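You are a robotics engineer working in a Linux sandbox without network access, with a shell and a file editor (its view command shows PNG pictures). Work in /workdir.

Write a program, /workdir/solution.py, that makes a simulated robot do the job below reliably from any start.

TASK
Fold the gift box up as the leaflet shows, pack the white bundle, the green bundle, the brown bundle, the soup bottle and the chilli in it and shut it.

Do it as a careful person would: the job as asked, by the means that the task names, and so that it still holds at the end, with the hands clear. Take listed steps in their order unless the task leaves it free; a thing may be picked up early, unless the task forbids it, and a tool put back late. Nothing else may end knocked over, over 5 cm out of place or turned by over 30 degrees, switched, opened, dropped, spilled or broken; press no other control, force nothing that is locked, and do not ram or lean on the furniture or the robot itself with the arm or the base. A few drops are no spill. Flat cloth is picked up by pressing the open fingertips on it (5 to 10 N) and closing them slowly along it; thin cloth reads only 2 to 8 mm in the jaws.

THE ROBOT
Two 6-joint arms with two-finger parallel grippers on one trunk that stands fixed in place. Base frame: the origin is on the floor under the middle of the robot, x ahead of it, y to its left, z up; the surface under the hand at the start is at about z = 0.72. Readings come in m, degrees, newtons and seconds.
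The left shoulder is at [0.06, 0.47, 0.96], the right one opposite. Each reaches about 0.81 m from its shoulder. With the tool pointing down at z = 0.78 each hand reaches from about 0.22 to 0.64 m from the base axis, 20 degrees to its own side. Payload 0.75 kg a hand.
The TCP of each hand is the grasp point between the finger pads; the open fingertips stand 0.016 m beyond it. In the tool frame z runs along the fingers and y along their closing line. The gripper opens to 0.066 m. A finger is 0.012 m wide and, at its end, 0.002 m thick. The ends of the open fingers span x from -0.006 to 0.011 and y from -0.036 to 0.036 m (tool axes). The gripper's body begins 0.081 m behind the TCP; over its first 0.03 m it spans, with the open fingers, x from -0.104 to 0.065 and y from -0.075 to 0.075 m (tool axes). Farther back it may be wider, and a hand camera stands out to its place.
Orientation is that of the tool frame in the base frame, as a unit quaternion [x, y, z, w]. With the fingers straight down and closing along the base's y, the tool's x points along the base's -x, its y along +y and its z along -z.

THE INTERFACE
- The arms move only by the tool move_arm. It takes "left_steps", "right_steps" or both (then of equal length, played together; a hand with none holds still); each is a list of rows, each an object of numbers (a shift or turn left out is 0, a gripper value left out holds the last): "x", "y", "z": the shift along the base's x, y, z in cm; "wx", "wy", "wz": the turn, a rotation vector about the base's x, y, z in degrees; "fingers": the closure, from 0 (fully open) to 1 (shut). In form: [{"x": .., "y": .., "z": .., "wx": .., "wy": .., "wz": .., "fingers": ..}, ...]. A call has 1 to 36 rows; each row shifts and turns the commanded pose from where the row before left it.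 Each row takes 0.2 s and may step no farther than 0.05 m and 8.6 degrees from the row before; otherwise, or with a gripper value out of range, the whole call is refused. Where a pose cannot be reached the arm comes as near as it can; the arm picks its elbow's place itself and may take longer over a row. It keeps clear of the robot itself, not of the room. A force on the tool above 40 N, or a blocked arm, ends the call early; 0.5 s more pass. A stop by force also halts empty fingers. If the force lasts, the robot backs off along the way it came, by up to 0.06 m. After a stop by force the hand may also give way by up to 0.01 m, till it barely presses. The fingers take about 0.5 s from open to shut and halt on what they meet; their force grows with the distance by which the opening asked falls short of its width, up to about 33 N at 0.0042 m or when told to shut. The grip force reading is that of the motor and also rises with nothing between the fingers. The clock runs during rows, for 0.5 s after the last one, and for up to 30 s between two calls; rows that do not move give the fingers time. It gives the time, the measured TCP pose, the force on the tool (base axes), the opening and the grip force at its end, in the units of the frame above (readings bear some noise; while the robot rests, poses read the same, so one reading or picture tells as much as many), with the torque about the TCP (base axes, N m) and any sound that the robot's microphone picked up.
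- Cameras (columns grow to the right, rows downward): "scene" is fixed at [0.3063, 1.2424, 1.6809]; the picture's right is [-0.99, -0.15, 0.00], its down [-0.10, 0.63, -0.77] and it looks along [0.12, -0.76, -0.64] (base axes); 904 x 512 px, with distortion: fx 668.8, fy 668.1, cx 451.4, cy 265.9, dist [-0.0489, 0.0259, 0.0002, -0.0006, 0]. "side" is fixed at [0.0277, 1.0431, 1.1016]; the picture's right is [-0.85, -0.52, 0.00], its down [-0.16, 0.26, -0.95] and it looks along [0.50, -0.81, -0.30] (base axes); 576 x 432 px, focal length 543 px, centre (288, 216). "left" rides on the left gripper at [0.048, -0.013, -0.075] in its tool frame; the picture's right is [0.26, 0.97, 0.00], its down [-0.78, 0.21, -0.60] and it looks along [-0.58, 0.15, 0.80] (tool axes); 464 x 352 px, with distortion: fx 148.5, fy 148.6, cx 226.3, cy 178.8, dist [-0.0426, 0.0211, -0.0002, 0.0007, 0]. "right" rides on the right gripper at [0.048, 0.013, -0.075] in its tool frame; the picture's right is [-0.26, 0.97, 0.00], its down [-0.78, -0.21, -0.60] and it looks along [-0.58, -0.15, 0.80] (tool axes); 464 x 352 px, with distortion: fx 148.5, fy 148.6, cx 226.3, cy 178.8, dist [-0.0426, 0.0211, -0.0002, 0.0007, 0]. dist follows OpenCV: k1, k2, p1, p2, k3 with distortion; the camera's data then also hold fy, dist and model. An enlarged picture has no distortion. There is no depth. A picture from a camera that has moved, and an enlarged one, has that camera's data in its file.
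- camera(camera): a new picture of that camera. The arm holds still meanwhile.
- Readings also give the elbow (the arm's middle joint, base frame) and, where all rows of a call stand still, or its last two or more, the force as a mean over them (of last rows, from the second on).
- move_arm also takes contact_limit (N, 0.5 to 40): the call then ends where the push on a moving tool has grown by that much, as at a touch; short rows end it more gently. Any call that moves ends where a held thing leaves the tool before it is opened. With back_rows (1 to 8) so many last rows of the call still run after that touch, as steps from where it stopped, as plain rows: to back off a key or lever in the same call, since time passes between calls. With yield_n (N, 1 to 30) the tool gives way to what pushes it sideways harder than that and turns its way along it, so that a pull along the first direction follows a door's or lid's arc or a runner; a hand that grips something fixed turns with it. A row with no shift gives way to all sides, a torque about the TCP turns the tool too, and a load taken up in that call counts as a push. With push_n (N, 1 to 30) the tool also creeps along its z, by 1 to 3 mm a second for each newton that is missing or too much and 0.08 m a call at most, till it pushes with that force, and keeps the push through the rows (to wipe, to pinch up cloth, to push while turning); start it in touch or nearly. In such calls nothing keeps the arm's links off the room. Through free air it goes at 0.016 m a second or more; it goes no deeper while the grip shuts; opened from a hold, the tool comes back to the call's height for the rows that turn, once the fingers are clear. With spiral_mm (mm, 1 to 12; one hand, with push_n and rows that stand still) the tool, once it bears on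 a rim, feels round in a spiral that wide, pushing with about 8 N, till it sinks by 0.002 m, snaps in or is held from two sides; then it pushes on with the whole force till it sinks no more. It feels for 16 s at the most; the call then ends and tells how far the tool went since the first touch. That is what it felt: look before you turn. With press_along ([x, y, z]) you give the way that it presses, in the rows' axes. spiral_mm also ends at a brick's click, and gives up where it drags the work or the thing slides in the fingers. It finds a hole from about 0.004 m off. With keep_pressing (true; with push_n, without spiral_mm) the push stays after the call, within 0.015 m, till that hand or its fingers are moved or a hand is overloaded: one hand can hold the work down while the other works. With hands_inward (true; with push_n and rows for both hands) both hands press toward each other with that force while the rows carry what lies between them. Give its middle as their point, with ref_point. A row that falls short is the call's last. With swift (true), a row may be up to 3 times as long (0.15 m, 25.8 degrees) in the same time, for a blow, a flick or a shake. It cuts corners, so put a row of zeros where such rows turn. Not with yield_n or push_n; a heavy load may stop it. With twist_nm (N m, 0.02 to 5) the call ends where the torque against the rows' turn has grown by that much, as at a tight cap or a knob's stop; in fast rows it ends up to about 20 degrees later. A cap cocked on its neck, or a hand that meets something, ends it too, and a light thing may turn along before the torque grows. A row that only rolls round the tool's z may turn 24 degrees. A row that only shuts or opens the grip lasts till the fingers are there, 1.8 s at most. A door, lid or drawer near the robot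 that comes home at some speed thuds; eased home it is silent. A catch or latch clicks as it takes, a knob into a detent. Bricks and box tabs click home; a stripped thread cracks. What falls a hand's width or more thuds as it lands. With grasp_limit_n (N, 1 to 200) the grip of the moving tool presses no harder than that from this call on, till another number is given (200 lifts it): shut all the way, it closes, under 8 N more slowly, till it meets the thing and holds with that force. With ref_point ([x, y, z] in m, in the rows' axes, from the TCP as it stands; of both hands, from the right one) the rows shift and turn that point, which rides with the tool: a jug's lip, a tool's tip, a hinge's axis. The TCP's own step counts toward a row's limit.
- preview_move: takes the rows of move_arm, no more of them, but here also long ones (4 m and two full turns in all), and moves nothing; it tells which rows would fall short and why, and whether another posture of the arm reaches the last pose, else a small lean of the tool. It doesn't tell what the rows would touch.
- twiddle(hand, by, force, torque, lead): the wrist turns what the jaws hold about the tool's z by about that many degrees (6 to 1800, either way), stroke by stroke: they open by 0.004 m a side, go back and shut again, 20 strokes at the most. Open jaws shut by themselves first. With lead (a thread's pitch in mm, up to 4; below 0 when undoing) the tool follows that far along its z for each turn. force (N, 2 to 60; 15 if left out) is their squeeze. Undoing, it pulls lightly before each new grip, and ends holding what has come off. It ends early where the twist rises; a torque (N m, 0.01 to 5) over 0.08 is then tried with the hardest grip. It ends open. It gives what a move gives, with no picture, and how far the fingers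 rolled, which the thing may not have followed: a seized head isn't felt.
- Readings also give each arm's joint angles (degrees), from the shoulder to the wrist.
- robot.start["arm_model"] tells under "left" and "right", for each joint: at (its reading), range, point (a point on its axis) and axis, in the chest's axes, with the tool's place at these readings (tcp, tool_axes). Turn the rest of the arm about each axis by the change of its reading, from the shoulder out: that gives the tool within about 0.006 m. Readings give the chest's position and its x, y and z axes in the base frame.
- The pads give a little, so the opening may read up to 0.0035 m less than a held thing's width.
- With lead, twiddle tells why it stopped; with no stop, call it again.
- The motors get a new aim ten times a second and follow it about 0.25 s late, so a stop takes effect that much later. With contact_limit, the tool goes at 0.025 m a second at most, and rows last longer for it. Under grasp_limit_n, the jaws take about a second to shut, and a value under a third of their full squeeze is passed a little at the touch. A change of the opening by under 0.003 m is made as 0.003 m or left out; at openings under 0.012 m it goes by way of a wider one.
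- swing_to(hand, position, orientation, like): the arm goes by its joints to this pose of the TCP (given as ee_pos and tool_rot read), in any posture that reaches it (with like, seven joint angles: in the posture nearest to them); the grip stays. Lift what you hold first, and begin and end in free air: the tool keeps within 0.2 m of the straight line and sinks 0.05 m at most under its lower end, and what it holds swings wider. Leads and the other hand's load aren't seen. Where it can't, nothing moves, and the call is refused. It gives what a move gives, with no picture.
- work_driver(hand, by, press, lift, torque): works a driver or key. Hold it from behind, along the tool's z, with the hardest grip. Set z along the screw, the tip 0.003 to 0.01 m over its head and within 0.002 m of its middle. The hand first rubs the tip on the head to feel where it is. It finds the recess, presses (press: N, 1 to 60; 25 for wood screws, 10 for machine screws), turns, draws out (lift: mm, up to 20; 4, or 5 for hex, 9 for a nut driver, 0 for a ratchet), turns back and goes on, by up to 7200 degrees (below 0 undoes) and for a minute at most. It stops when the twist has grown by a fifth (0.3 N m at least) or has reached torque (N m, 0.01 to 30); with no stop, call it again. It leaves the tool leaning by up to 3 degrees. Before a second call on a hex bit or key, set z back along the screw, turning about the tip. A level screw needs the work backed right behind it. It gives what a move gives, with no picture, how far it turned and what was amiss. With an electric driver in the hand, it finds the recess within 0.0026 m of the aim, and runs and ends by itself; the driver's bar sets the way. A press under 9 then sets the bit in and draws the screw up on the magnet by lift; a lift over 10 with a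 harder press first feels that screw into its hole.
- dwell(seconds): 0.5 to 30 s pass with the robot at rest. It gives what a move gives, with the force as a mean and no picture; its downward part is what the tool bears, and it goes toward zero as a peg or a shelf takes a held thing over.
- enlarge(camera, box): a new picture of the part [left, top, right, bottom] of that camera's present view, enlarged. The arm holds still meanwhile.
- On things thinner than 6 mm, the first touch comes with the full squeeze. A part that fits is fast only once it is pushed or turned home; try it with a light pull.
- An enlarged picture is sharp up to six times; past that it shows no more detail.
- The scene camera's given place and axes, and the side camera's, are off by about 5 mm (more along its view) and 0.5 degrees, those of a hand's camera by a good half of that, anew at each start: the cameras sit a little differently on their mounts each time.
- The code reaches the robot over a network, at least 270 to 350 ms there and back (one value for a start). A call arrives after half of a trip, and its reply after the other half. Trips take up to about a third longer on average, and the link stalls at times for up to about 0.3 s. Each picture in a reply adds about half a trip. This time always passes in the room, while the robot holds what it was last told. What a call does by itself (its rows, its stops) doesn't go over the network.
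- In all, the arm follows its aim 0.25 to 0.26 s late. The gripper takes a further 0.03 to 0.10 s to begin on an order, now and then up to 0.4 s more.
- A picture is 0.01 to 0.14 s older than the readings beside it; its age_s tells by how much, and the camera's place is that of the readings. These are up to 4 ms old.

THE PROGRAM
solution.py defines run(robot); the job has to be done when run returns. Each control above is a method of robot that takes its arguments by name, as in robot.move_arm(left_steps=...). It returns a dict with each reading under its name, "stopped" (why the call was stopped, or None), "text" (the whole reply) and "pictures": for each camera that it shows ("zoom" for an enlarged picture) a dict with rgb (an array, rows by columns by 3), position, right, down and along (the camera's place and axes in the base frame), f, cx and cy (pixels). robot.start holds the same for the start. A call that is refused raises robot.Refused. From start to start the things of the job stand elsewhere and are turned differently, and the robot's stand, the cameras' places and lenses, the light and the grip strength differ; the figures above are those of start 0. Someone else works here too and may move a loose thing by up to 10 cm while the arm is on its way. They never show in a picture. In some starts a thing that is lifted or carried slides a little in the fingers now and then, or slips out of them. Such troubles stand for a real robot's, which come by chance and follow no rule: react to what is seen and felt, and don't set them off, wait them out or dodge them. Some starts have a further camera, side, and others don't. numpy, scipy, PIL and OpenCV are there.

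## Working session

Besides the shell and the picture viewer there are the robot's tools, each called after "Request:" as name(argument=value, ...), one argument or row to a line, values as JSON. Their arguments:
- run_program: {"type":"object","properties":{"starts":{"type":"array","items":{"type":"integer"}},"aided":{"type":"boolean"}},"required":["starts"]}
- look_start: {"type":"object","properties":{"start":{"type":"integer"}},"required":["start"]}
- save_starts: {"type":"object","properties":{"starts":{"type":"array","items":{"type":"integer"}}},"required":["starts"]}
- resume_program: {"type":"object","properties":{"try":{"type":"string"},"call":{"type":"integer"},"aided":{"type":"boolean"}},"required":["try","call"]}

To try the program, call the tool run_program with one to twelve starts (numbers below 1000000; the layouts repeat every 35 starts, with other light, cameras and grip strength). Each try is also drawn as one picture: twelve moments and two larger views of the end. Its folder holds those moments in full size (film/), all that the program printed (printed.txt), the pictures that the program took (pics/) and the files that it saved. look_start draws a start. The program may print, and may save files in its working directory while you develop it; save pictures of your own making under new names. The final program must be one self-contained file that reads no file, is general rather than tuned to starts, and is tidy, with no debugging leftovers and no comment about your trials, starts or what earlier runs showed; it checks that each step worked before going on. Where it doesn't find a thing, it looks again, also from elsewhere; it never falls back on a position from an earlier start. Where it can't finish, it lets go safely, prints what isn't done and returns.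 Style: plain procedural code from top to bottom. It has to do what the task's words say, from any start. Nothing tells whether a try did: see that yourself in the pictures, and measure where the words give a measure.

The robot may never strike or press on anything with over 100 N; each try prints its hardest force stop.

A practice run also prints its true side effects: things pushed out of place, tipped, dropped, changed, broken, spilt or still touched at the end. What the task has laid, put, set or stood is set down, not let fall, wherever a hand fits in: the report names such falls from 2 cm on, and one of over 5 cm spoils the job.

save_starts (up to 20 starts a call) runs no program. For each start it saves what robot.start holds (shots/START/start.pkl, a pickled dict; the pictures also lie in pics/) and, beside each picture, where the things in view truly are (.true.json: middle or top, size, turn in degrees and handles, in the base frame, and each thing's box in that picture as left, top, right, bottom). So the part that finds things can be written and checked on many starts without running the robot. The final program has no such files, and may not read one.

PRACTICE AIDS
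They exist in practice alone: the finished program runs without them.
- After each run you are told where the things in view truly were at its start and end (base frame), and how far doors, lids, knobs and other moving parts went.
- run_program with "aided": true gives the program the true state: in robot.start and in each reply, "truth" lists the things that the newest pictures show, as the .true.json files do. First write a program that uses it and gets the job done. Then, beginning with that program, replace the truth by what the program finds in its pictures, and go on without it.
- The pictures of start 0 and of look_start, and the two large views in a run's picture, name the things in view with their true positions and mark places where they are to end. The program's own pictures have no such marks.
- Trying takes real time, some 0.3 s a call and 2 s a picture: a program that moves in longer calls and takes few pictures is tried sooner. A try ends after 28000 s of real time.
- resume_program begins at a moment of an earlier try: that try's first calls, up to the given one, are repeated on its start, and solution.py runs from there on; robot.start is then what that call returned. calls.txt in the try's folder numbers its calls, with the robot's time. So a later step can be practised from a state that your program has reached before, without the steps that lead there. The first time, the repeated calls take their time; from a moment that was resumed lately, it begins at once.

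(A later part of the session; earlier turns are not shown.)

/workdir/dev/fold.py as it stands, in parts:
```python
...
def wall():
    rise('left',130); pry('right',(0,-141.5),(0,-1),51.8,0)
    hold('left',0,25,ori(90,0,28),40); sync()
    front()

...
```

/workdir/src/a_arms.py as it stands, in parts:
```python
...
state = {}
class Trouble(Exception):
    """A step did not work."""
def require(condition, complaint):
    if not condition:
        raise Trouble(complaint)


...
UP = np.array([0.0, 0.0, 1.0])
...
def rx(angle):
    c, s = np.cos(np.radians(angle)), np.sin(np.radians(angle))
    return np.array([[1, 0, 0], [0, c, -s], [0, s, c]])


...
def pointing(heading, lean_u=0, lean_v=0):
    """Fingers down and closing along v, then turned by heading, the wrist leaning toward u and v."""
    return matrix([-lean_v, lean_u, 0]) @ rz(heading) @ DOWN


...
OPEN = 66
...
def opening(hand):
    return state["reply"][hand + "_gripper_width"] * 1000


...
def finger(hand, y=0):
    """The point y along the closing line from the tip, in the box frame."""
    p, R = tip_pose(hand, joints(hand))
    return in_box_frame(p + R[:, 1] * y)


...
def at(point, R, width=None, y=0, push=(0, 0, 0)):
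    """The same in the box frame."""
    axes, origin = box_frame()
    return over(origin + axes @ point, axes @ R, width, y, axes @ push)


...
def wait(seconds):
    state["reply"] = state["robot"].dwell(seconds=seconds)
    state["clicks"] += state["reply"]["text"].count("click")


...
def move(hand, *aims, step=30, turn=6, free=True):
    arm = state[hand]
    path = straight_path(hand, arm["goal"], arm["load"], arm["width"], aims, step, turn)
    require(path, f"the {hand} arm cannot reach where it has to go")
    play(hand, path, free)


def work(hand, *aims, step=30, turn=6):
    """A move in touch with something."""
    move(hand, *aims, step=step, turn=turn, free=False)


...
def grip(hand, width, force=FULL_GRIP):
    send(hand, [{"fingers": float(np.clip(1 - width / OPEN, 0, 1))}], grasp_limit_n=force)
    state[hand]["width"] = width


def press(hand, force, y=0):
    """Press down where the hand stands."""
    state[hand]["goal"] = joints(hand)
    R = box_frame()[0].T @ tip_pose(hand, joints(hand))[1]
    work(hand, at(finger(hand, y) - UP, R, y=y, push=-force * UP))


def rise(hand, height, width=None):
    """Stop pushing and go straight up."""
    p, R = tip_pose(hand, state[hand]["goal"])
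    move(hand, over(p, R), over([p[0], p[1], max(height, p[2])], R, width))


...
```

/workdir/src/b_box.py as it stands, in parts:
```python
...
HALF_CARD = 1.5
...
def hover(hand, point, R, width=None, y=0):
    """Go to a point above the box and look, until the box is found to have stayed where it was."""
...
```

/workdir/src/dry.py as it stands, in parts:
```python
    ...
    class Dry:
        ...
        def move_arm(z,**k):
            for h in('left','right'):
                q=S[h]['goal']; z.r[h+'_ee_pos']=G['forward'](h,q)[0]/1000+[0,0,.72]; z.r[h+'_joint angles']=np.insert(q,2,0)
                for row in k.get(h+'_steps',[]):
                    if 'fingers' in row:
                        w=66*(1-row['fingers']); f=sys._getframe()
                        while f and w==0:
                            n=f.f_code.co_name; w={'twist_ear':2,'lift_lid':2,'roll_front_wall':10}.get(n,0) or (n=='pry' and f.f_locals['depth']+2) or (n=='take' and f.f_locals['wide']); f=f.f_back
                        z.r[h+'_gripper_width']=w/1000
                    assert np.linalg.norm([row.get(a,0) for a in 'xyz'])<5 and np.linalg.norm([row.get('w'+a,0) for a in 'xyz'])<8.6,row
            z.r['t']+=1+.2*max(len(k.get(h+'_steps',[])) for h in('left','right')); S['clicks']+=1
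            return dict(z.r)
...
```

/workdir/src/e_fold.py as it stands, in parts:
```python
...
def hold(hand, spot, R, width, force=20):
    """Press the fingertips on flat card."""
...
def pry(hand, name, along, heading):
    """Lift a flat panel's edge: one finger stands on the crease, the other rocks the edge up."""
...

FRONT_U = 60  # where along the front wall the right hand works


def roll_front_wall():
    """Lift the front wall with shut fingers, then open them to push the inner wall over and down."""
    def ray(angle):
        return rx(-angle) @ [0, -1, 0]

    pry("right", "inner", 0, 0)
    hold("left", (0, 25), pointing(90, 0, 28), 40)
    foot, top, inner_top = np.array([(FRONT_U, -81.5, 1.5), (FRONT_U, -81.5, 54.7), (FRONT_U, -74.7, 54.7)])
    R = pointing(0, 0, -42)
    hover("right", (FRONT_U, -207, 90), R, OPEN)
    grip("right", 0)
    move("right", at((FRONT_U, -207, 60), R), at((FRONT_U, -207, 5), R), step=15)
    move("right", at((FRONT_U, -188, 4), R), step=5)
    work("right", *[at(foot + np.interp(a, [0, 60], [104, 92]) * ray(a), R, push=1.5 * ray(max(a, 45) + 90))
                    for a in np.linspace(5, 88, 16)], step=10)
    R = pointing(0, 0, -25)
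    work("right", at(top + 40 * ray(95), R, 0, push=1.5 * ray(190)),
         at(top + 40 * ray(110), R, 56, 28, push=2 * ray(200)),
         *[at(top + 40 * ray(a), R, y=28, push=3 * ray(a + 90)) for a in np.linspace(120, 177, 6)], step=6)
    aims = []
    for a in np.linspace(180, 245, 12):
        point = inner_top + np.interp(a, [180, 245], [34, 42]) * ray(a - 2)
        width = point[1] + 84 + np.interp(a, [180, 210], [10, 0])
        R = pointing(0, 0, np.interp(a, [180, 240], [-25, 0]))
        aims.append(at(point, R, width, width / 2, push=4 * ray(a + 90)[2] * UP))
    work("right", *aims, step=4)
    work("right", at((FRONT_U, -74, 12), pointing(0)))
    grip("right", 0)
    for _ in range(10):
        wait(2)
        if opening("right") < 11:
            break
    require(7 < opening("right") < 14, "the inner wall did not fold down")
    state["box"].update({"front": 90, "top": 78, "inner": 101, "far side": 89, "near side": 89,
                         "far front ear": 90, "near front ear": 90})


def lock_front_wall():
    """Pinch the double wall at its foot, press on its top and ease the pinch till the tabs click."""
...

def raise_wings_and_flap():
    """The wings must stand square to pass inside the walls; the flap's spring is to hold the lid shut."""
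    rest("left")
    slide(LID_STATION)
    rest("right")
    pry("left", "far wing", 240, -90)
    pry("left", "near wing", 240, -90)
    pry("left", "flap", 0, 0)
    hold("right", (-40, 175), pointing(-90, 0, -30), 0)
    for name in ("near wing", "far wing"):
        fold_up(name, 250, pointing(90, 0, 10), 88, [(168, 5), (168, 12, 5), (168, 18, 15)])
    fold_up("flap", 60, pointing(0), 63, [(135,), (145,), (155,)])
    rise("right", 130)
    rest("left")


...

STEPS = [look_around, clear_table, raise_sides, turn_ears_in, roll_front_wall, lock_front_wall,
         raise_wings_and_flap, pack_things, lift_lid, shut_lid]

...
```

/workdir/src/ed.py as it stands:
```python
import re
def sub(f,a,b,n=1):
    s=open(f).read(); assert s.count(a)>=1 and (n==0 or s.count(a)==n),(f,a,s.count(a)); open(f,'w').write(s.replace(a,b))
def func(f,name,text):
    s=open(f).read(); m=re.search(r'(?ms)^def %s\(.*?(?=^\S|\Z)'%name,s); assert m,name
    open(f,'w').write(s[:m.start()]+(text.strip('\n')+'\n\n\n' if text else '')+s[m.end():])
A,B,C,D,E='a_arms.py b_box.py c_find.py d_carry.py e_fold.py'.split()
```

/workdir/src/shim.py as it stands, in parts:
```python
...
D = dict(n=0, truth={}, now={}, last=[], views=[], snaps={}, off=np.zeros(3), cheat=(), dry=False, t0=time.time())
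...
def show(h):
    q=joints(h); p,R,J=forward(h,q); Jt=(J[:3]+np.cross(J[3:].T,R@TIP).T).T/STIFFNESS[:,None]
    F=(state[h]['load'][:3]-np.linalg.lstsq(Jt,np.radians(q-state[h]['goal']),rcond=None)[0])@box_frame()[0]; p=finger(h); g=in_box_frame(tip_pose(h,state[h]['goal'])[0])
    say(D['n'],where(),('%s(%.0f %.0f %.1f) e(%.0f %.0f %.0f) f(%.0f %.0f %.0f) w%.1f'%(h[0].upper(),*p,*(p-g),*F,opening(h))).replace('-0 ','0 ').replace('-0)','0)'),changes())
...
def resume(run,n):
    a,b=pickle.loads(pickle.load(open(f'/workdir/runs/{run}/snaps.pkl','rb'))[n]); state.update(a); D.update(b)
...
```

```bash
cd /workdir/src && cat > x_in.py <<'EOF'
def main():
    resume('049_start10',484); D['cheat']=('box',)
    def ray(angle):
        return rx(-angle) @ [0, -1, 0]
    foot, top, inner_top = np.array([(FRONT_U, -81.5, 1.5), (FRONT_U, -81.5, 54.7), (FRONT_U, -74.7, 54.7)])
    R = pointing(0, 0, -25)
    work("right", at(top + 44 * ray(95), R, 0, push=1.5 * ray(190)),
         at(top + 46 * ray(110), R, 60, 30, push=2 * ray(200)))
    for lo,hi in((120,177),(180,210),(213,245)):
        aims = []
        for a in np.linspace(lo, hi, 8):
            point = top + np.interp(a, [120, 180, 245], [48, 42, 26]) * ray(a)
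            width = 60 if a<178 else min(60,point[1] + 84 + np.interp(a, [180, 210], [14, 2]))
            R = pointing(0, 0, np.interp(a, [180, 240], [-25, 0]))
            aims.append(at(point, R, width, width / 2, push=np.interp(a,[120,245],[3,6]) * ray(a + 90)[2] * UP))
        work("right", *aims, step=4)
    grip('right',0)
    wait(2); show('right')
    work("right", at((FRONT_U, -77, 32), pointing(0)))
    wait(2); show('right')
    grip('right',20)
    work("right", at((FRONT_U, -75, 7), pointing(0), push=-2*UP),step=4)
    grip("right", 0)
    for _ in range(3):
        wait(2); show('right')
    state["box"].update({"front": 90, "top": 78, "inner": 101, "far side": 89, "near side": 89,
                         "far front ear": 90, "near front ear": 90})
    lock_front_wall()
EOF
./mk x_in.py
```

```text
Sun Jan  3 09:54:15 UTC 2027
```

Request:
resume_program(
  try="049_start10",
  call=484,
  aided=true,
)

```text
start 10: the program ran to its end; ended at 1216 s after 35 calls; force stops 0; side effects: none; picture: runs/050_start10/film.png
truly, at the start (base frame, m): gift box middle [0.427, 0.309, 0.721], turned 25.0 degrees; white bundle middle [0.28, -0.221, 0.73], turned 15.0 degrees; gift box inside top [0.426, 0.31, 0.723], turned 25.0 degrees; green bundle middle [0.405, 0.035, 0.73], turned 3.0 degrees; brown bundle middle [0.552, 0.058, 0.73], turned -78.0 degrees; soup bottle middle [0.384, -0.113, 0.732], turned -160.0 degrees; chilli middle [0.536, -0.145, 0.733], turned 108.0 degrees; gift box left front ear middle [0.357, 0.157, 0.721], turned to -0.0 degrees (shut 90.0, open 0.0); gift box left side middle [0.311, 0.254, 0.721], turned to 0.0 degrees (shut 90.0, open 0.0); gift box front wall middle [0.473, 0.211, 0.721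], turned to -0.0 degrees (shut 90.0, open 0.0); gift box wall top middle [0.486, 0.184, 0.721], turned to -0.0 degrees (shut 90.0, open 0.0); gift box inner wall middle [0.498, 0.157, 0.721], turned to -0.0 degrees (shut 90.0, open 0.0); gift box left back ear middle [0.265, 0.351, 0.721], turned to 0.0 degrees (shut 90.0, open 0.0); gift box back wall middle [0.38, 0.407, 0.721], turned to -0.0 degrees (shut 90.0, open 0.0); gift box right front ear middle [0.588, 0.266, 0.721], turned to -0.0 degrees (shut 90.0, open 0.0); gift box right side middle [0.542, 0.363, 0.721], turned to 0.0 degrees (shut 90.0, open 0.0)
truly, at the end (base frame, m): gift box middle [0.389, 0.024, 0.722], turned 7.0 degrees; white bundle middle [0.315, -0.522, 0.73], turned 90.0 degrees; gift box inside top [0.389, 0.026, 0.723], turned 7.0 degrees; green bundle middle [0.494, -0.525, 0.73], turned 90.0 degrees; brown bundle middle [0.371, -0.401, 0.73], turned -44.0 degrees; soup bottle middle [0.373, -0.52, 0.732], turned -90.0 degrees; chilli middle [0.434, -0.522, 0.733], turned -162.0 degrees; gift box inner wall middle [0.405, -0.098, 0.796], turned to 12.3 degrees (shut 90.0, open 0.0); gift box left front ear middle [0.322, -0.067, 0.754], turned to 83.3 degrees (shut 90.0, open 0.0); gift box wall top middle [0.404, -0.087, 0.769], turned to 0.7 degrees (shut 90.0, open 0.0); gift box right front ear middle [0.474, -0.047, 0.751], turned to 84.4 degrees (shut 90.0, open 0.0); gift box front wall middle [0.402, -0.071, 0.744], turned to 57.2 degrees (shut 90.0, open 0.0); gift box left side middle [0.283, 0.01, 0.748], turned to 77.3 degrees (shut 90.0, open 0.0); gift box right side middle [0.493, 0.037, 0.748], turned to 84.7 degrees (shut 90.0, open 0.0); gift box left back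 ear middle [0.301, 0.095, 0.754], turned to 83.6 degrees (shut 90.0, open 0.0); gift box right back ear middle [0.453, 0.115, 0.751], turned to 82.2 degrees (shut 90.0, open 0.0)
truly, parts that move: gift box left front ear turns from 90 (shut) to 0 (open) degrees: -0 at the start, -70.7 to 155.5 on the way, 83.3 at the end; gift box left side turns from 90 (shut) to 0 (open) degrees: 0 at the start, 0 to 158.5 on the way, 77.3 at the end; gift box front wall turns from 90 (shut) to 0 (open) degrees: -0 at the start, -0.1 to 90.3 on the way, 57.2 at the end; gift box wall top turns from 90 (shut) to 0 (open) degrees: -0 at the start, -8.7 to 7.7 on the way, 0.7 at the end; gift box inner wall turns from 90 (shut) to 0 (open) degrees: -0 at the start, -0 to 35.4 on the way, 12.3 at the end; gift box left back ear turns from 90 (shut) to 0 (open) degrees: 0 at the start, -70.7 to 157.4 on the way, 83.6 at the end; gift box back wall turns from 90 (shut) to 0 (open) degrees: -0 at the start, -0.8 to -0 on the way, -0.8 at the end; gift box right front ear turns from 90 (shut) to 0 (open) degrees: -0 at the start, -77 to 152.7 on the way, 84.4 at the end
```

```bash
cd /workdir; dev/last
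```

```text
/workdir/runs/050_start10
485 main:6 R(58 -85 87.6) e(-2 8 2) f(-1 0 -1) w59.7 [381,-3,2,t0] Fr65 To2 In16 FS86 FBE82 FFE86 NS88 NBE84
486 main:15 R(59 -72 35.7) e(-1 -6 -8) f(0 0 1) w59.7 Fr58 To1
487 main:15 R(60 -76 27.3) e(0 -7 -6) f(0 1 -1) w35.4 Fr71 In15 FFE87 NS87
488 main:15 R(61 -84 26.4) e(1 -6 -5) f(0 1 0) w15.9 Fr80 In12 FFE88
489 main:16 R(60 -82 26.5) e(0 -4 -5) f(0 1 0) w4.9 [381,-4,2,t0] Fr90 FFE90
490 main:17 R(60 -82 26.6) e(0 -4 -5) f(0 1 0) w4.9 
491 main:18 R(60 -82 26.5) e(0 -5 -5) f(0 1 3) w4.9 
492 main:19 R(60 -82 26.5) e(0 -5 -5) f(0 1 3) w4.9 
493 main:20 R(61 -81 27.1) e(1 -4 -5) f(0 1 3) w20.0 Fr82 FFE89
494 main:21 R(64 -74 25.9) e(4 1 19) f(4 4 -18) w21.5 Fr90 To-6 In8 FFE90
495 main:22 R(68 -79 25.9) e(8 -4 19) f(3 5 -18) w5.2 [383,-2,3,t0] To-9 In3
496 main:24 R(68 -79 25.9) e(8 -4 19) f(3 5 -18) w5.2 
497 main:24 R(68 -79 25.9) e(8 -4 19) f(3 5 -18) w5.2 
498 main:24 R(68 -79 25.9) e(8 -4 19) f(3 4 -18) w5.2 
499 lock_fron:3 R(69 -73 26.2) e(9 2 19) f(2 3 -17) w20.3 Fr87 To-4 In9 FFE89
500 lock_fron:4 R(69 -72 26.2) e(9 2 17) f(1 2 -16) w20.3 Fr88 In8
501 lock_fron:5 R(71 -77 26.3) e(11 -3 17) f(2 3 -17) w5.2 [384,-1,4,t0] Fr90 To-7 In3 FFE90
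502 lock_fron:6 R(71 -77 26.4) e(0 0 0) f(0 0 -6) w4.9 In10
506 lock_fron:10 L(-69 -52 18.8) e(-9 24 -37) f(2 -1 -2) w0.0 [390,0,3,t1] To-1 In9 NS78 NFE90
507 lock_fron:14 R(74 -78 29.5) e(3 -1 3) f(0 1 -9) w5.5 [390,0,2,t1] NS77
509 lock_fron:14 R(74 -78 29.5) e(3 -1 3) f(0 1 -9) w5.5 
511 lock_fron:14 R(74 -78 29.5) e(3 -1 3) f(0 1 -9) w5.5 
513 lock_fron:14 R(74 -78 29.5) e(3 -1 3) f(0 1 -9) w5.8 
515 lock_fron:14 R(74 -78 29.5) e(3 -1 3) f(0 1 -9) w5.8 
518 lock_fron:17 R(74 -78 29.5) e(3 -1 3) f(0 1 -9) w40.3 [386,14,6,t0] Fr62 In11 FFE86 NFE83
FAIL 519 Trouble('the tabs did not click home') lock_front_wall:1224 require:25 [390,19,7,t3] Fr59 In12 FS85 FFE85
```

```bash
cd /workdir/src && python3 - <<'EOF'
from ed import *
sub('x_in.py','top + 44 * ray(95)','top + 36 * ray(95)')
sub('x_in.py','top + 46 * ray(110), R, 60, 30','top + 36 * ray(110), R, 56, 28')
sub('x_in.py','[48, 42, 26]','[37, 42, 26]')
sub('x_in.py','60 if a<178 else min(60,','56 if a<178 else min(56,')
EOF
./mk x_in.py
```

```text
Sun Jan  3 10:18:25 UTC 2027
```

Request:
resume_program(
  try="049_start10",
  call=484,
  aided=true,
)

```text
start 10: the program ran to its end; ended at 1219 s after 35 calls; force stops 0; side effects: none; picture: runs/051_start10/film.png
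truly, at the start (base frame, m): gift box middle [0.427, 0.309, 0.721], turned 25.0 degrees; white bundle middle [0.28, -0.221, 0.73], turned 15.0 degrees; gift box inside top [0.426, 0.31, 0.723], turned 25.0 degrees; green bundle middle [0.405, 0.035, 0.73], turned 3.0 degrees; brown bundle middle [0.552, 0.058, 0.73], turned -78.0 degrees; soup bottle middle [0.384, -0.113, 0.732], turned -160.0 degrees; chilli middle [0.536, -0.145, 0.733], turned 108.0 degrees; gift box left front ear middle [0.357, 0.157, 0.721], turned to -0.0 degrees (shut 90.0, open 0.0); gift box left side middle [0.311, 0.254, 0.721], turned to 0.0 degrees (shut 90.0, open 0.0); gift box front wall middle [0.473, 0.211, 0.721], turned to -0.0 degrees (shut 90.0, open 0.0); gift box wall top middle [0.486, 0.184, 0.721], turned to -0.0 degrees (shut 90.0, open 0.0); gift box inner wall middle [0.498, 0.157, 0.721], turned to -0.0 degrees (shut 90.0, open 0.0); gift box left back ear middle [0.265, 0.351, 0.721], turned to 0.0 degrees (shut 90.0, open 0.0); gift box back wall middle [0.38, 0.407, 0.721], turned to -0.0 degrees (shut 90.0, open 0.0); gift box right front ear middle [0.588, 0.266, 0.721], turned to -0.0 degrees (shut 90.0, open 0.0); gift box right side middle [0.542, 0.363, 0.721], turned to 0.0 degrees (shut 90.0, open 0.0)
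truly, at the end (base frame, m): gift box middle [0.387, 0.006, 0.722], turned 2.0 degrees; white bundle middle [0.315, -0.522, 0.73], turned 90.0 degrees; gift box inside top [0.387, 0.007, 0.723], turned 2.0 degrees; green bundle middle [0.494, -0.525, 0.73], turned 90.0 degrees; brown bundle middle [0.371, -0.401, 0.73], turned -44.0 degrees; soup bottle middle [0.373, -0.52, 0.732], turned -90.0 degrees; chilli middle [0.434, -0.522, 0.733], turned -162.0 degrees; gift box inner wall middle [0.39, -0.081, 0.777], turned to 57.2 degrees (shut 90.0, open 0.0); gift box left front ear middle [0.317, -0.076, 0.748], turned to 87.4 degrees (shut 90.0, open 0.0); gift box right front ear middle [0.462, -0.071, 0.748], turned to 87.4 degrees (shut 90.0, open 0.0); gift box wall top middle [0.391, -0.107, 0.767], turned to 55.7 degrees (shut 90.0, open 0.0); gift box left side middle [0.286, 0.002, 0.748], turned to 90.0 degrees (shut 90.0, open 0.0); gift box front wall middle [0.39, -0.092, 0.743], turned to 52.0 degrees (shut 90.0, open 0.0); gift box right side middle [0.488, 0.009, 0.748], turned to 90.0 degrees (shut 90.0, open 0.0); gift box left back ear middle [0.312, 0.085, 0.748], turned to 83.6 degrees (shut 90.0, open 0.0); gift box right back ear middle [0.457, 0.09, 0.748], turned to 82.2 degrees (shut 90.0, open 0.0)
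truly, parts that move: gift box left front ear turns from 90 (shut) to 0 (open) degrees: -0 at the start, -0 to 90.2 on the way, 87.4 at the end; gift box left side turns from 90 (shut) to 0 (open) degrees: 0 at the start, 0 to 90 on the way, 90 at the end; gift box front wall turns from 90 (shut) to 0 (open) degrees: -0 at the start, -0 to 90.5 on the way, 52 at the end; gift box wall top turns from 90 (shut) to 0 (open) degrees: -0 at the start, -0 to 96.8 on the way, 55.7 at the end; gift box inner wall turns from 90 (shut) to 0 (open) degrees: -0 at the start, -0 to 96.8 on the way, 57.2 at the end; gift box left back ear turns from 90 (shut) to 0 (open) degrees: 0 at the start, 0 to 83.8 on the way, 83.6 at the end; gift box back wall turns from 90 (shut) to 0 (open) degrees: -0 at the start, -0 to 0.8 on the way, 0 at the end; gift box right front ear turns from 90 (shut) to 0 (open) degrees: -0 at the start, -0 to 92.5 on the way, 87.4 at the end
```

```bash
cd /workdir; dev/last
```

```text
/workdir/runs/051_start10
485 main:6 R(59 -85 81.5) e(-1 9 5) f(0 0 -3) w55.7 [381,-3,2,t0] Fr90 To9 In27 FS86 FBE82 FFE90 NS88 NBE84 NFE90
486 main:15 R(61 -67 42.5) e(1 -2 -3) f(-1 0 -2) w55.7 To60 In38 FS87 FFE92
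487 main:15 R(61 -69 31.7) e(1 -1 -2) f(1 1 -4) w32.8 Fr88 To95 In37 FS90 FFE90 NS90
488 main:15 R(59 -77 29.1) e(-1 2 -2) f(0 -1 -1) w18.3 [380,-4,1,t0] Fr89 To97 In63
489 main:16 R(59 -77 29.2) e(-1 1 -2) f(0 -1 -1) w17.4 To95 In65
490 main:17 R(59 -77 29.2) e(-1 1 -2) f(0 -1 -1) w17.4 In66
491 main:18 R(59 -77 29.1) e(-1 0 -3) f(1 1 1) w17.4 To94 In67
492 main:19 R(60 -77 29.2) e(0 0 -3) f(1 1 0) w17.1 [380,-4,2,t0] To93 In68
493 main:20 R(60 -75 30.4) e(0 2 -2) f(1 1 0) w21.7 Fr90 To91 In62
494 main:21 R(65 -73 20.8) e(5 2 14) f(3 3 -15) w22.3 To96 In61
495 main:22 R(65 -74 20.8) e(5 1 14) f(3 3 -14) w21.5 To95 In64
496 main:24 R(65 -73 20.7) e(5 2 14) f(3 3 -14) w21.2 To94 In66
497 main:24 R(66 -73 20.9) e(6 2 14) f(3 3 -14) w20.9 [381,-3,2,t0] To93 In67
498 main:24 R(66 -73 20.9) e(6 2 14) f(3 3 -14) w20.6 To92
499 lock_fron:3 R(66 -73 19.8) e(6 2 13) f(2 3 -13) w21.5 In68
500 lock_fron:4 R(66 -73 19.8) e(6 1 11) f(1 2 -12) w21.5 
501 lock_fron:5 R(66 -73 19.8) e(6 1 11) f(1 2 -12) w20.6 To91 In70
502 lock_fron:6 R(66 -74 19.9) e(0 -1 0) f(0 0 -6) w19.7 Fr89 To90 In72
506 lock_fron:10 L(-58 -73 58.2) e(2 3 2) f(1 0 -23) w0.0 [384,1,2,t1] To74 In97
507 lock_fron:14 R(69 -73 22.5) e(3 1 3) f(-1 0 -7) w14.5 
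509 lock_fron:14 R(69 -73 22.3) e(3 1 2) f(-1 0 -7) w14.5 
511 lock_fron:14 R(69 -73 22.1) e(3 1 2) f(-1 0 -7) w14.5 
513 lock_fron:14 R(69 -73 22.1) e(3 0 2) f(0 0 -7) w14.8 [384,1,2,t0]
515 lock_fron:14 R(68 -73 22.2) e(2 0 2) f(0 0 -8) w14.5 To75 In96
518 lock_fron:17 R(68 -73 22.5) e(2 0 3) f(0 0 -8) w39.7 [384,0,1,t0] Fr87 To72 In79
FAIL 519 Trouble('the tabs did not click home') lock_front_wall:1224 require:25 [387,6,2,t0] Fr52 To56 In57 FFE87 NFE87
```

```bash
cd /workdir/src && cat > x_in.py <<'EOF'
def main():
    resume('049_start10',484); D['cheat']=('box',)
    def ray(angle):
        return rx(-angle) @ [0, -1, 0]
    top = np.array([FRONT_U, -81.5, 54.7])
    R = pointing(0, 0, -25)
    work("right", at(top + 35 * ray(95), R, 0, push=1.5 * ray(190)),
         at(top + 35 * ray(110), R, 52, 26, push=2 * ray(200)))
    work("right", *[at(top + 36 * ray(a), R, y=26, push=3 * ray(a + 90)) for a in np.linspace(120, 177, 6)], step=6)
    for zs in ((52,46,40,34),(28,22),(16,10,5)):
        aims=[]
        for z in zs:
            width = np.interp(z, [30, 55], [39, 50])
            aims.append(at((FRONT_U, -45, z), pointing(0, 0, np.interp(z, [20, 55], [0, -25])), width, width / 2, push=-4*UP))
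        work("right", *aims, step=4)
    work("right", at((FRONT_U, -84, 5), pointing(0), 24, -12, push=-2*UP), step=2)
    work("right", at((FRONT_U, -84, 5), pointing(0), 10, -5, push=-2*UP), step=2)
    grip('right',0)
    for _ in range(3):
        wait(2); show('right')
    state["box"].update({"front": 90, "top": 78, "inner": 101, "far side": 89, "near side": 89,
                         "far front ear": 90, "near front ear": 90})
    R = pointing(90, -20, 8)
    work("right", at(finger("right"), pointing(0), push=-6 * UP))
    rise("left", 90)
    move("left", at((-60, -76, 85), R, 0))
    move("left", at((-60, -76, 66), R), step=8)
    work("left", at((-60, -76, 60), R, push=-10 * UP), at((-60, -76, 56), R, push=(0, 2, -20)), step=3)
    for force in (9, 7, 5, 4, 3):
        if state["clicks"] >= 2:
            break
        grip("right", 0, force)
        wait(2)
    move("left", at((-60, -76, 60), R), at((-60, -60, 110), R))
    grip("right", 40)
    rise("right", 110)
EOF
./mk x_in.py
```

```text
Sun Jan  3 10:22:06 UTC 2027
```

Request:
resume_program(
  try="049_start10",
  call=484,
  aided=true,
)

```text
start 10: the program ran to its end; ended at 1208 s after 29 calls; force stops 1, the hardest at 40 N; side effects: none; picture: runs/052_start10/film.png
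truly, at the start (base frame, m): gift box middle [0.427, 0.309, 0.721], turned 25.0 degrees; white bundle middle [0.28, -0.221, 0.73], turned 15.0 degrees; gift box inside top [0.426, 0.31, 0.723], turned 25.0 degrees; green bundle middle [0.405, 0.035, 0.73], turned 3.0 degrees; brown bundle middle [0.552, 0.058, 0.73], turned -78.0 degrees; soup bottle middle [0.384, -0.113, 0.732], turned -160.0 degrees; chilli middle [0.536, -0.145, 0.733], turned 108.0 degrees; gift box left front ear middle [0.357, 0.157, 0.721], turned to -0.0 degrees (shut 90.0, open 0.0); gift box left side middle [0.311, 0.254, 0.721], turned to 0.0 degrees (shut 90.0, open 0.0); gift box front wall middle [0.473, 0.211, 0.721], turned to -0.0 degrees (shut 90.0, open 0.0); gift box wall top middle [0.486, 0.184, 0.721], turned to -0.0 degrees (shut 90.0, open 0.0); gift box inner wall middle [0.498, 0.157, 0.721], turned to -0.0 degrees (shut 90.0, open 0.0); gift box left back ear middle [0.265, 0.351, 0.721], turned to 0.0 degrees (shut 90.0, open 0.0); gift box back wall middle [0.38, 0.407, 0.721], turned to -0.0 degrees (shut 90.0, open 0.0); gift box right front ear middle [0.588, 0.266, 0.721], turned to -0.0 degrees (shut 90.0, open 0.0); gift box right side middle [0.542, 0.363, 0.721], turned to 0.0 degrees (shut 90.0, open 0.0)
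truly, at the end (base frame, m): gift box middle [0.382, -0.001, 0.722], turned 2.0 degrees; white bundle middle [0.315, -0.522, 0.73], turned 90.0 degrees; gift box inside top [0.382, 0.0, 0.723], turned 2.0 degrees; green bundle middle [0.494, -0.525, 0.73], turned 90.0 degrees; brown bundle middle [0.371, -0.401, 0.73], turned -44.0 degrees; soup bottle middle [0.373, -0.52, 0.732], turned -90.0 degrees; chilli middle [0.434, -0.522, 0.733], turned -162.0 degrees; gift box left front ear middle [0.313, -0.083, 0.748], turned to 89.6 degrees (shut 90.0, open 0.0); gift box wall top middle [0.385, -0.08, 0.775], turned to 75.3 degrees (shut 90.0, open 0.0); gift box right front ear middle [0.457, -0.077, 0.748], turned to 89.6 degrees (shut 90.0, open 0.0); gift box left side middle [0.281, -0.005, 0.748], turned to 90.1 degrees (shut 90.0, open 0.0); gift box inner wall middle [0.385, -0.076, 0.75], turned to 103.6 degrees (shut 90.0, open 0.0); gift box front wall middle [0.385, -0.083, 0.748], turned to 89.7 degrees (shut 90.0, open 0.0); gift box right side middle [0.483, 0.003, 0.748], turned to 90.2 degrees (shut 90.0, open 0.0); gift box left back ear middle [0.307, 0.077, 0.748], turned to 83.7 degrees (shut 90.0, open 0.0); gift box right back ear middle [0.451, 0.083, 0.748], turned to 82.3 degrees (shut 90.0, open 0.0)
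truly, parts that move: gift box left front ear turns from 90 (shut) to 0 (open) degrees: -0 at the start, -0 to 92.3 on the way, 89.6 at the end; gift box left side turns from 90 (shut) to 0 (open) degrees: 0 at the start, 0 to 90.2 on the way, 90.1 at the end; gift box front wall turns from 90 (shut) to 0 (open) degrees: -0 at the start, -0 to 90.5 on the way, 89.7 at the end; gift box wall top turns from 90 (shut) to 0 (open) degrees: -0 at the start, -0 to 97.4 on the way, 75.3 at the end; gift box inner wall turns from 90 (shut) to 0 (open) degrees: -0 at the start, -0 to 109.2 on the way, 103.6 at the end; gift box left back ear turns from 90 (shut) to 0 (open) degrees: 0 at the start, 0 to 83.8 on the way, 83.7 at the end; gift box back wall turns from 90 (shut) to 0 (open) degrees: -0 at the start, -0 to -0 on the way, -0 at the end; gift box right front ear turns from 90 (shut) to 0 (open) degrees: -0 at the start, -0 to 92.7 on the way, 89.6 at the end
```

```bash
cd /workdir; dev/last
```

```text
/workdir/runs/052_start10
485 main:6 R(59 -84 82.4) e(-1 10 6) f(0 0 -4) w52.2 [381,-3,2,t0] Fr90 To9 In28 FS86 FBE82 FFE90 NS88 NBE84 NFE90
486 main:8 R(59 -63 48.1) e(-1 6 3) f(0 -1 -4) w52.5 To49 In42 FS87 FFE91
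487 main:14 R(60 -64 30.1) e(0 1 0) f(0 0 -4) w41.2 To82 In44 FS89 FFE93 NS89 NFE92
488 main:14 R(61 -65 21.5) e(1 0 0) f(0 0 -4) w38.6 To95 In43 FS90 FFE92 NS90
489 main:14 R(63 -65 6.8) e(3 0 2) f(1 1 -6) w39.1 To97 In49 FFE91 NFE91
490 main:15 R(63 -71 5.1) e(3 1 0) f(0 0 -3) w26.7 Fr89 To96 In64 FFE90 NFE90
491 main:16 R(63 -77 5.4) e(3 2 0) f(0 0 -2) w13.3 Fr90 To70 In105
492 main:17 R(63 -79 5.2) e(3 0 0) f(-1 0 -2) w8.7 To71 In109
493 main:19 R(63 -79 5.2) e(3 0 0) f(-1 0 -2) w8.7 
494 main:19 R(63 -79 5.2) e(3 0 0) f(-1 0 -2) w8.7 
495 main:19 R(63 -79 5.2) e(3 0 0) f(-1 0 -2) w8.7 
496 main:23 R(63 -79 5.1) e(0 0 0) f(1 1 -7) w8.7 To72 In108
500 main:27 L(-61 -48 17.0) e(-1 28 -39) f(0 -1 0) w0.0 To74 In107
501 main:31 R(63 -79 5.0) e(0 0 0) f(1 1 -7) w8.7 In106
503 main:31 R(63 -79 5.0) e(0 0 0) f(1 1 -7) w8.7 
505 main:31 R(63 -79 5.0) e(0 0 0) f(1 1 -7) w8.7 
507 main:31 R(63 -79 5.0) e(0 0 0) f(1 1 -7) w8.7 
509 main:31 R(63 -79 5.0) e(0 0 0) f(1 1 -7) w8.7 
512 ! ['stopped in row 1 (right hand): the force on the tool passed its limit at 40 N (the readings are from after the stop); the commanded pose is now the measured one']
512 main:34 R(64 -81 3.5) e(1 -2 -2) f(1 1 -6) w28.4 [382,0,2,t0] To75 In104
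DONE 513 t1207 {'x': 382, 'y': -1, 'yaw': 2, 'Fr': 90, 'To': 75, 'In': 104, 'Ba': 0, 'Li': 0, 'FS': 90, 'FBE': 82, 'FFE': 90, 'NS': 90, 'NBE': 84, 'NFE': 90, 'NW': 0}
```

```bash
cd /workdir/src && python3 - <<'EOF'
from ed import *
s=open(E).read()
a=s.index('FRONT_U = 60'); b=s.index('def raise_wings_and_flap')
s=s[:a]+'''FRONT_U = 60  # where along the front wall the right hand works
WALL_TOP = 57


def front_ray(angle):
    return rx(-angle) @ [0, -1, 0]


def lift_front_wall():
    """Get the shut fingers under the front wall and push it upright."""
    pry("right", "inner", 0, 0)
    hold("left", (0, 25), pointing(90, 0, 28), 40)
    R, foot = pointing(0, 0, -42), np.array([FRONT_U, -81.5, HALF_CARD])
    hover("right", (FRONT_U, -150, 110), pointing(60, 0, -15), OPEN)
    move("right", at((FRONT_U, -207, 90), R, 0))
    move("right", at((FRONT_U, -207, 60), R), at((FRONT_U, -207, 5), R), step=15)
    move("right", at((FRONT_U, -188, 4), R), step=5)
    work("right", *[at(foot + np.interp(a, [0, 60], [104, 90]) * front_ray(a), R, push=1.5 * front_ray(max(a, 45) + 90))
                    for a in np.linspace(5, 88, 16)], step=10)


def roll_inner_wall():
    """Open the fingers to push the inner wall over the ears and down, then pinch both walls at the foot."""
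    R, top = pointing(0, 0, -25), np.array([FRONT_U, -81.5, 54.7])
    work("right", at(top + 35 * front_ray(95), R, 0, push=1.5 * front_ray(190)),
         *[at(top + 35 * front_ray(a), R, 52, 26, push=a / 60 * front_ray(a + 90)) for a in range(110, 180, 11)], step=6)
    aims = []
    for z in range(52, 6, -5):
        R, width = pointing(0, 0, np.interp(z, [20, 55], [0, -25])), np.interp(z, [30, 55], [39, 50])
        aims.append(at((FRONT_U, -45, z), R, width, width / 2, push=-4 * UP))
    work("right", *aims, step=4)
    for width, force in ((43, 6), (47, 9)):
        if finger("right")[2] > 11:
            work("right", at((FRONT_U, -84, 7), R, width, -width / 2, push=-force * UP), step=2)
    work("right", at((FRONT_U, -84, 7), R, 30, -15, push=-UP), at((FRONT_U, -84, 7), R, 10, -5), step=2)
    grip("right", 0)
    for _ in range(10):
        if opening("right") > 11:
            wait(2)
    require(7 < opening("right") < 12, "the inner wall did not fold down")
    state["box"].update({"front": 90, "top": 75, "inner": 105, "far side": 90, "near side": 90,
                         "far front ear": 90, "near front ear": 90})


def hold_wall_top(hand, u, R):
    """Press the shut fingertips on the narrow top of the front wall."""
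    for v in (-79, -82, -76, -79):
        rise(hand, 110)
        hover(hand, (u, v, 110), R, OPEN)
        move(hand, at((u, v, 85), R, 0), at((u, v, 68), R), step=10)
        work(hand, at((u, v, WALL_TOP - 1), R), at((u, v, WALL_TOP - 3), R, push=-4 * UP), step=3)
        if finger(hand)[2] > WALL_TOP - 4:
            return press(hand, 10)
    raise Trouble("the top of the front wall can't be felt")


def lock_front_wall():
    """Press on the top of the double wall and ease the pinch, till the tabs click home."""
    clicks = state["clicks"]
    hold_wall_top("left", -60, pointing(90, -20, 8))
    grip("right", 0, 3)
    for force in range(14, 36, 3):
        if state["clicks"] < 2:
            press("left", force)
    rise("left", 110)
    grip("right", 30)
    rise("right", 110)
    require(state["clicks"] >= 2, "the tabs did not click home")


'''.replace('    clicks = state["clicks"]\n','')+s[b:]
s=s.replace('turn_ears_in, roll_front_wall, lock_front_wall,\n         ','turn_ears_in, lift_front_wall, roll_inner_wall,\n         lock_front_wall, ')
open(E,'w').write(s)
sub('dry.py','roll_front_wall','roll_inner_wall')
EOF
cat > x_in.py <<'EOF'
def main():
    resume('049_start10',484); D['cheat']=()
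    roll_inner_wall(); lock_front_wall()
EOF
./mk x_in.py
```

```text
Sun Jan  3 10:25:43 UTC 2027
```

Request:
resume_program(
  try="049_start10",
  call=484,
  aided=true,
)

```text
start 10: the program ran to its end; ended at 1174 s after 13 calls; force stops 0; side effects: gift box front is still touched; gift box inner is still touched; picture: runs/053_start10/film.png
truly, at the start (base frame, m): gift box middle [0.427, 0.309, 0.721], turned 25.0 degrees; white bundle middle [0.28, -0.221, 0.73], turned 15.0 degrees; gift box inside top [0.426, 0.31, 0.723], turned 25.0 degrees; green bundle middle [0.405, 0.035, 0.73], turned 3.0 degrees; brown bundle middle [0.552, 0.058, 0.73], turned -78.0 degrees; soup bottle middle [0.384, -0.113, 0.732], turned -160.0 degrees; chilli middle [0.536, -0.145, 0.733], turned 108.0 degrees; gift box left front ear middle [0.357, 0.157, 0.721], turned to -0.0 degrees (shut 90.0, open 0.0); gift box left side middle [0.311, 0.254, 0.721], turned to 0.0 degrees (shut 90.0, open 0.0); gift box front wall middle [0.473, 0.211, 0.721], turned to -0.0 degrees (shut 90.0, open 0.0); gift box wall top middle [0.486, 0.184, 0.721], turned to -0.0 degrees (shut 90.0, open 0.0); gift box inner wall middle [0.498, 0.157, 0.721], turned to -0.0 degrees (shut 90.0, open 0.0); gift box left back ear middle [0.265, 0.351, 0.721], turned to 0.0 degrees (shut 90.0, open 0.0); gift box back wall middle [0.38, 0.407, 0.721], turned to -0.0 degrees (shut 90.0, open 0.0); gift box right front ear middle [0.588, 0.266, 0.721], turned to -0.0 degrees (shut 90.0, open 0.0); gift box right side middle [0.542, 0.363, 0.721], turned to 0.0 degrees (shut 90.0, open 0.0)
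truly, at the end (base frame, m): gift box middle [0.382, -0.003, 0.722], turned 2.0 degrees; white bundle middle [0.315, -0.522, 0.73], turned 90.0 degrees; gift box inside top [0.382, -0.001, 0.723], turned 2.0 degrees; green bundle middle [0.494, -0.525, 0.73], turned 90.0 degrees; chilli middle [0.434, -0.522, 0.733], turned -162.0 degrees; gift box right front ear middle [0.456, -0.079, 0.748], turned to 89.6 degrees (shut 90.0, open 0.0); gift box front wall middle [0.384, -0.085, 0.748], turned to 89.6 degrees (shut 90.0, open 0.0); gift box inner wall middle [0.384, -0.078, 0.749], turned to 99.4 degrees (shut 90.0, open 0.0); gift box wall top middle [0.384, -0.081, 0.775], turned to 81.0 degrees (shut 90.0, open 0.0); gift box left front ear middle [0.312, -0.084, 0.748], turned to 89.6 degrees (shut 90.0, open 0.0); gift box right side middle [0.483, 0.0, 0.748], turned to 90.2 degrees (shut 90.0, open 0.0); gift box left side middle [0.28, -0.006, 0.748], turned to 90.1 degrees (shut 90.0, open 0.0); gift box right back ear middle [0.452, 0.081, 0.748], turned to 82.4 degrees (shut 90.0, open 0.0); gift box left back ear middle [0.307, 0.076, 0.748], turned to 83.8 degrees (shut 90.0, open 0.0); gift box back wall middle [0.378, 0.105, 0.722], turned to -0.0 degrees (shut 90.0, open 0.0); gift box lid middle [0.375, 0.208, 0.721], turned to 0.0 degrees (shut 90.0, open 0.0)
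truly, parts that move: gift box left front ear turns from 90 (shut) to 0 (open) degrees: -0 at the start, -0 to 90.4 on the way, 89.6 at the end; gift box left side turns from 90 (shut) to 0 (open) degrees: 0 at the start, 0 to 90.1 on the way, 90.1 at the end; gift box front wall turns from 90 (shut) to 0 (open) degrees: -0 at the start, -0 to 90.5 on the way, 89.6 at the end; gift box wall top turns from 90 (shut) to 0 (open) degrees: -0 at the start, -0 to 97.5 on the way, 81 at the end; gift box inner wall turns from 90 (shut) to 0 (open) degrees: -0 at the start, -0 to 109.5 on the way, 99.4 at the end; gift box left back ear turns from 90 (shut) to 0 (open) degrees: 0 at the start, 0 to 83.8 on the way, 83.8 at the end; gift box back wall turns from 90 (shut) to 0 (open) degrees: -0 at the start, -0.2 to -0 on the way, -0 at the end; gift box right front ear turns from 90 (shut) to 0 (open) degrees: -0 at the start, -0 to 91.3 on the way, 89.6 at the end
```

```bash
cd /workdir; dev/last
```

```text
/workdir/runs/053_start10
485 roll_inne:3 R(60 -64 48.9) e(0 6 3) f(1 0 -5) w52.8 [381,-3,2,t0] Fr90 To48 In42 FS87 FBE82 FFE91 NS88 NBE84 NFE90
486 roll_inne:9 R(64 -64 10.9) e(4 0 4) f(1 1 -8) w40.0 To98 In47 FS90 NS90
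487 roll_inne:13 R(64 -76 9.6) e(4 3 3) f(0 0 -2) w15.9 Fr89 To74 In97 FFE90
488 roll_inne:14 R(64 -79 9.9) e(4 0 3) f(0 0 -2) w8.1 Fr90 To71 In110
492 hold_wall:4 see l 236/0.98 [-1.5 -0.5 -0.7] NFE85/90 In105/109 Fr98/90 To75/71
494 hold_wall:6 L(-58 -78 58.5) e(2 1 5) f(0 -1 -7) w0.0 [382,-3,2,t0] In109
495 hold_wall:8 L(-58 -78 58.5) e(0 0 1) f(1 -1 -12) w0.0 
496 ! ['heard: click, click']
496 lock_fron:3 R(63 -78 9.9) e(4 0 3) f(0 0 -2) w9.3 To81 In100
497 ! ['left hand out of reach, approached as far as the arm can: row 5 (row 5: the arm would meet the other arm; short by 0.016 m and 0.0 degrees)']
FAIL 497 Trouble('the left arm was stopped on its way') lock_front_wall:1228 rise:310 move:276 play:1414 play:245 require:25 In99
```

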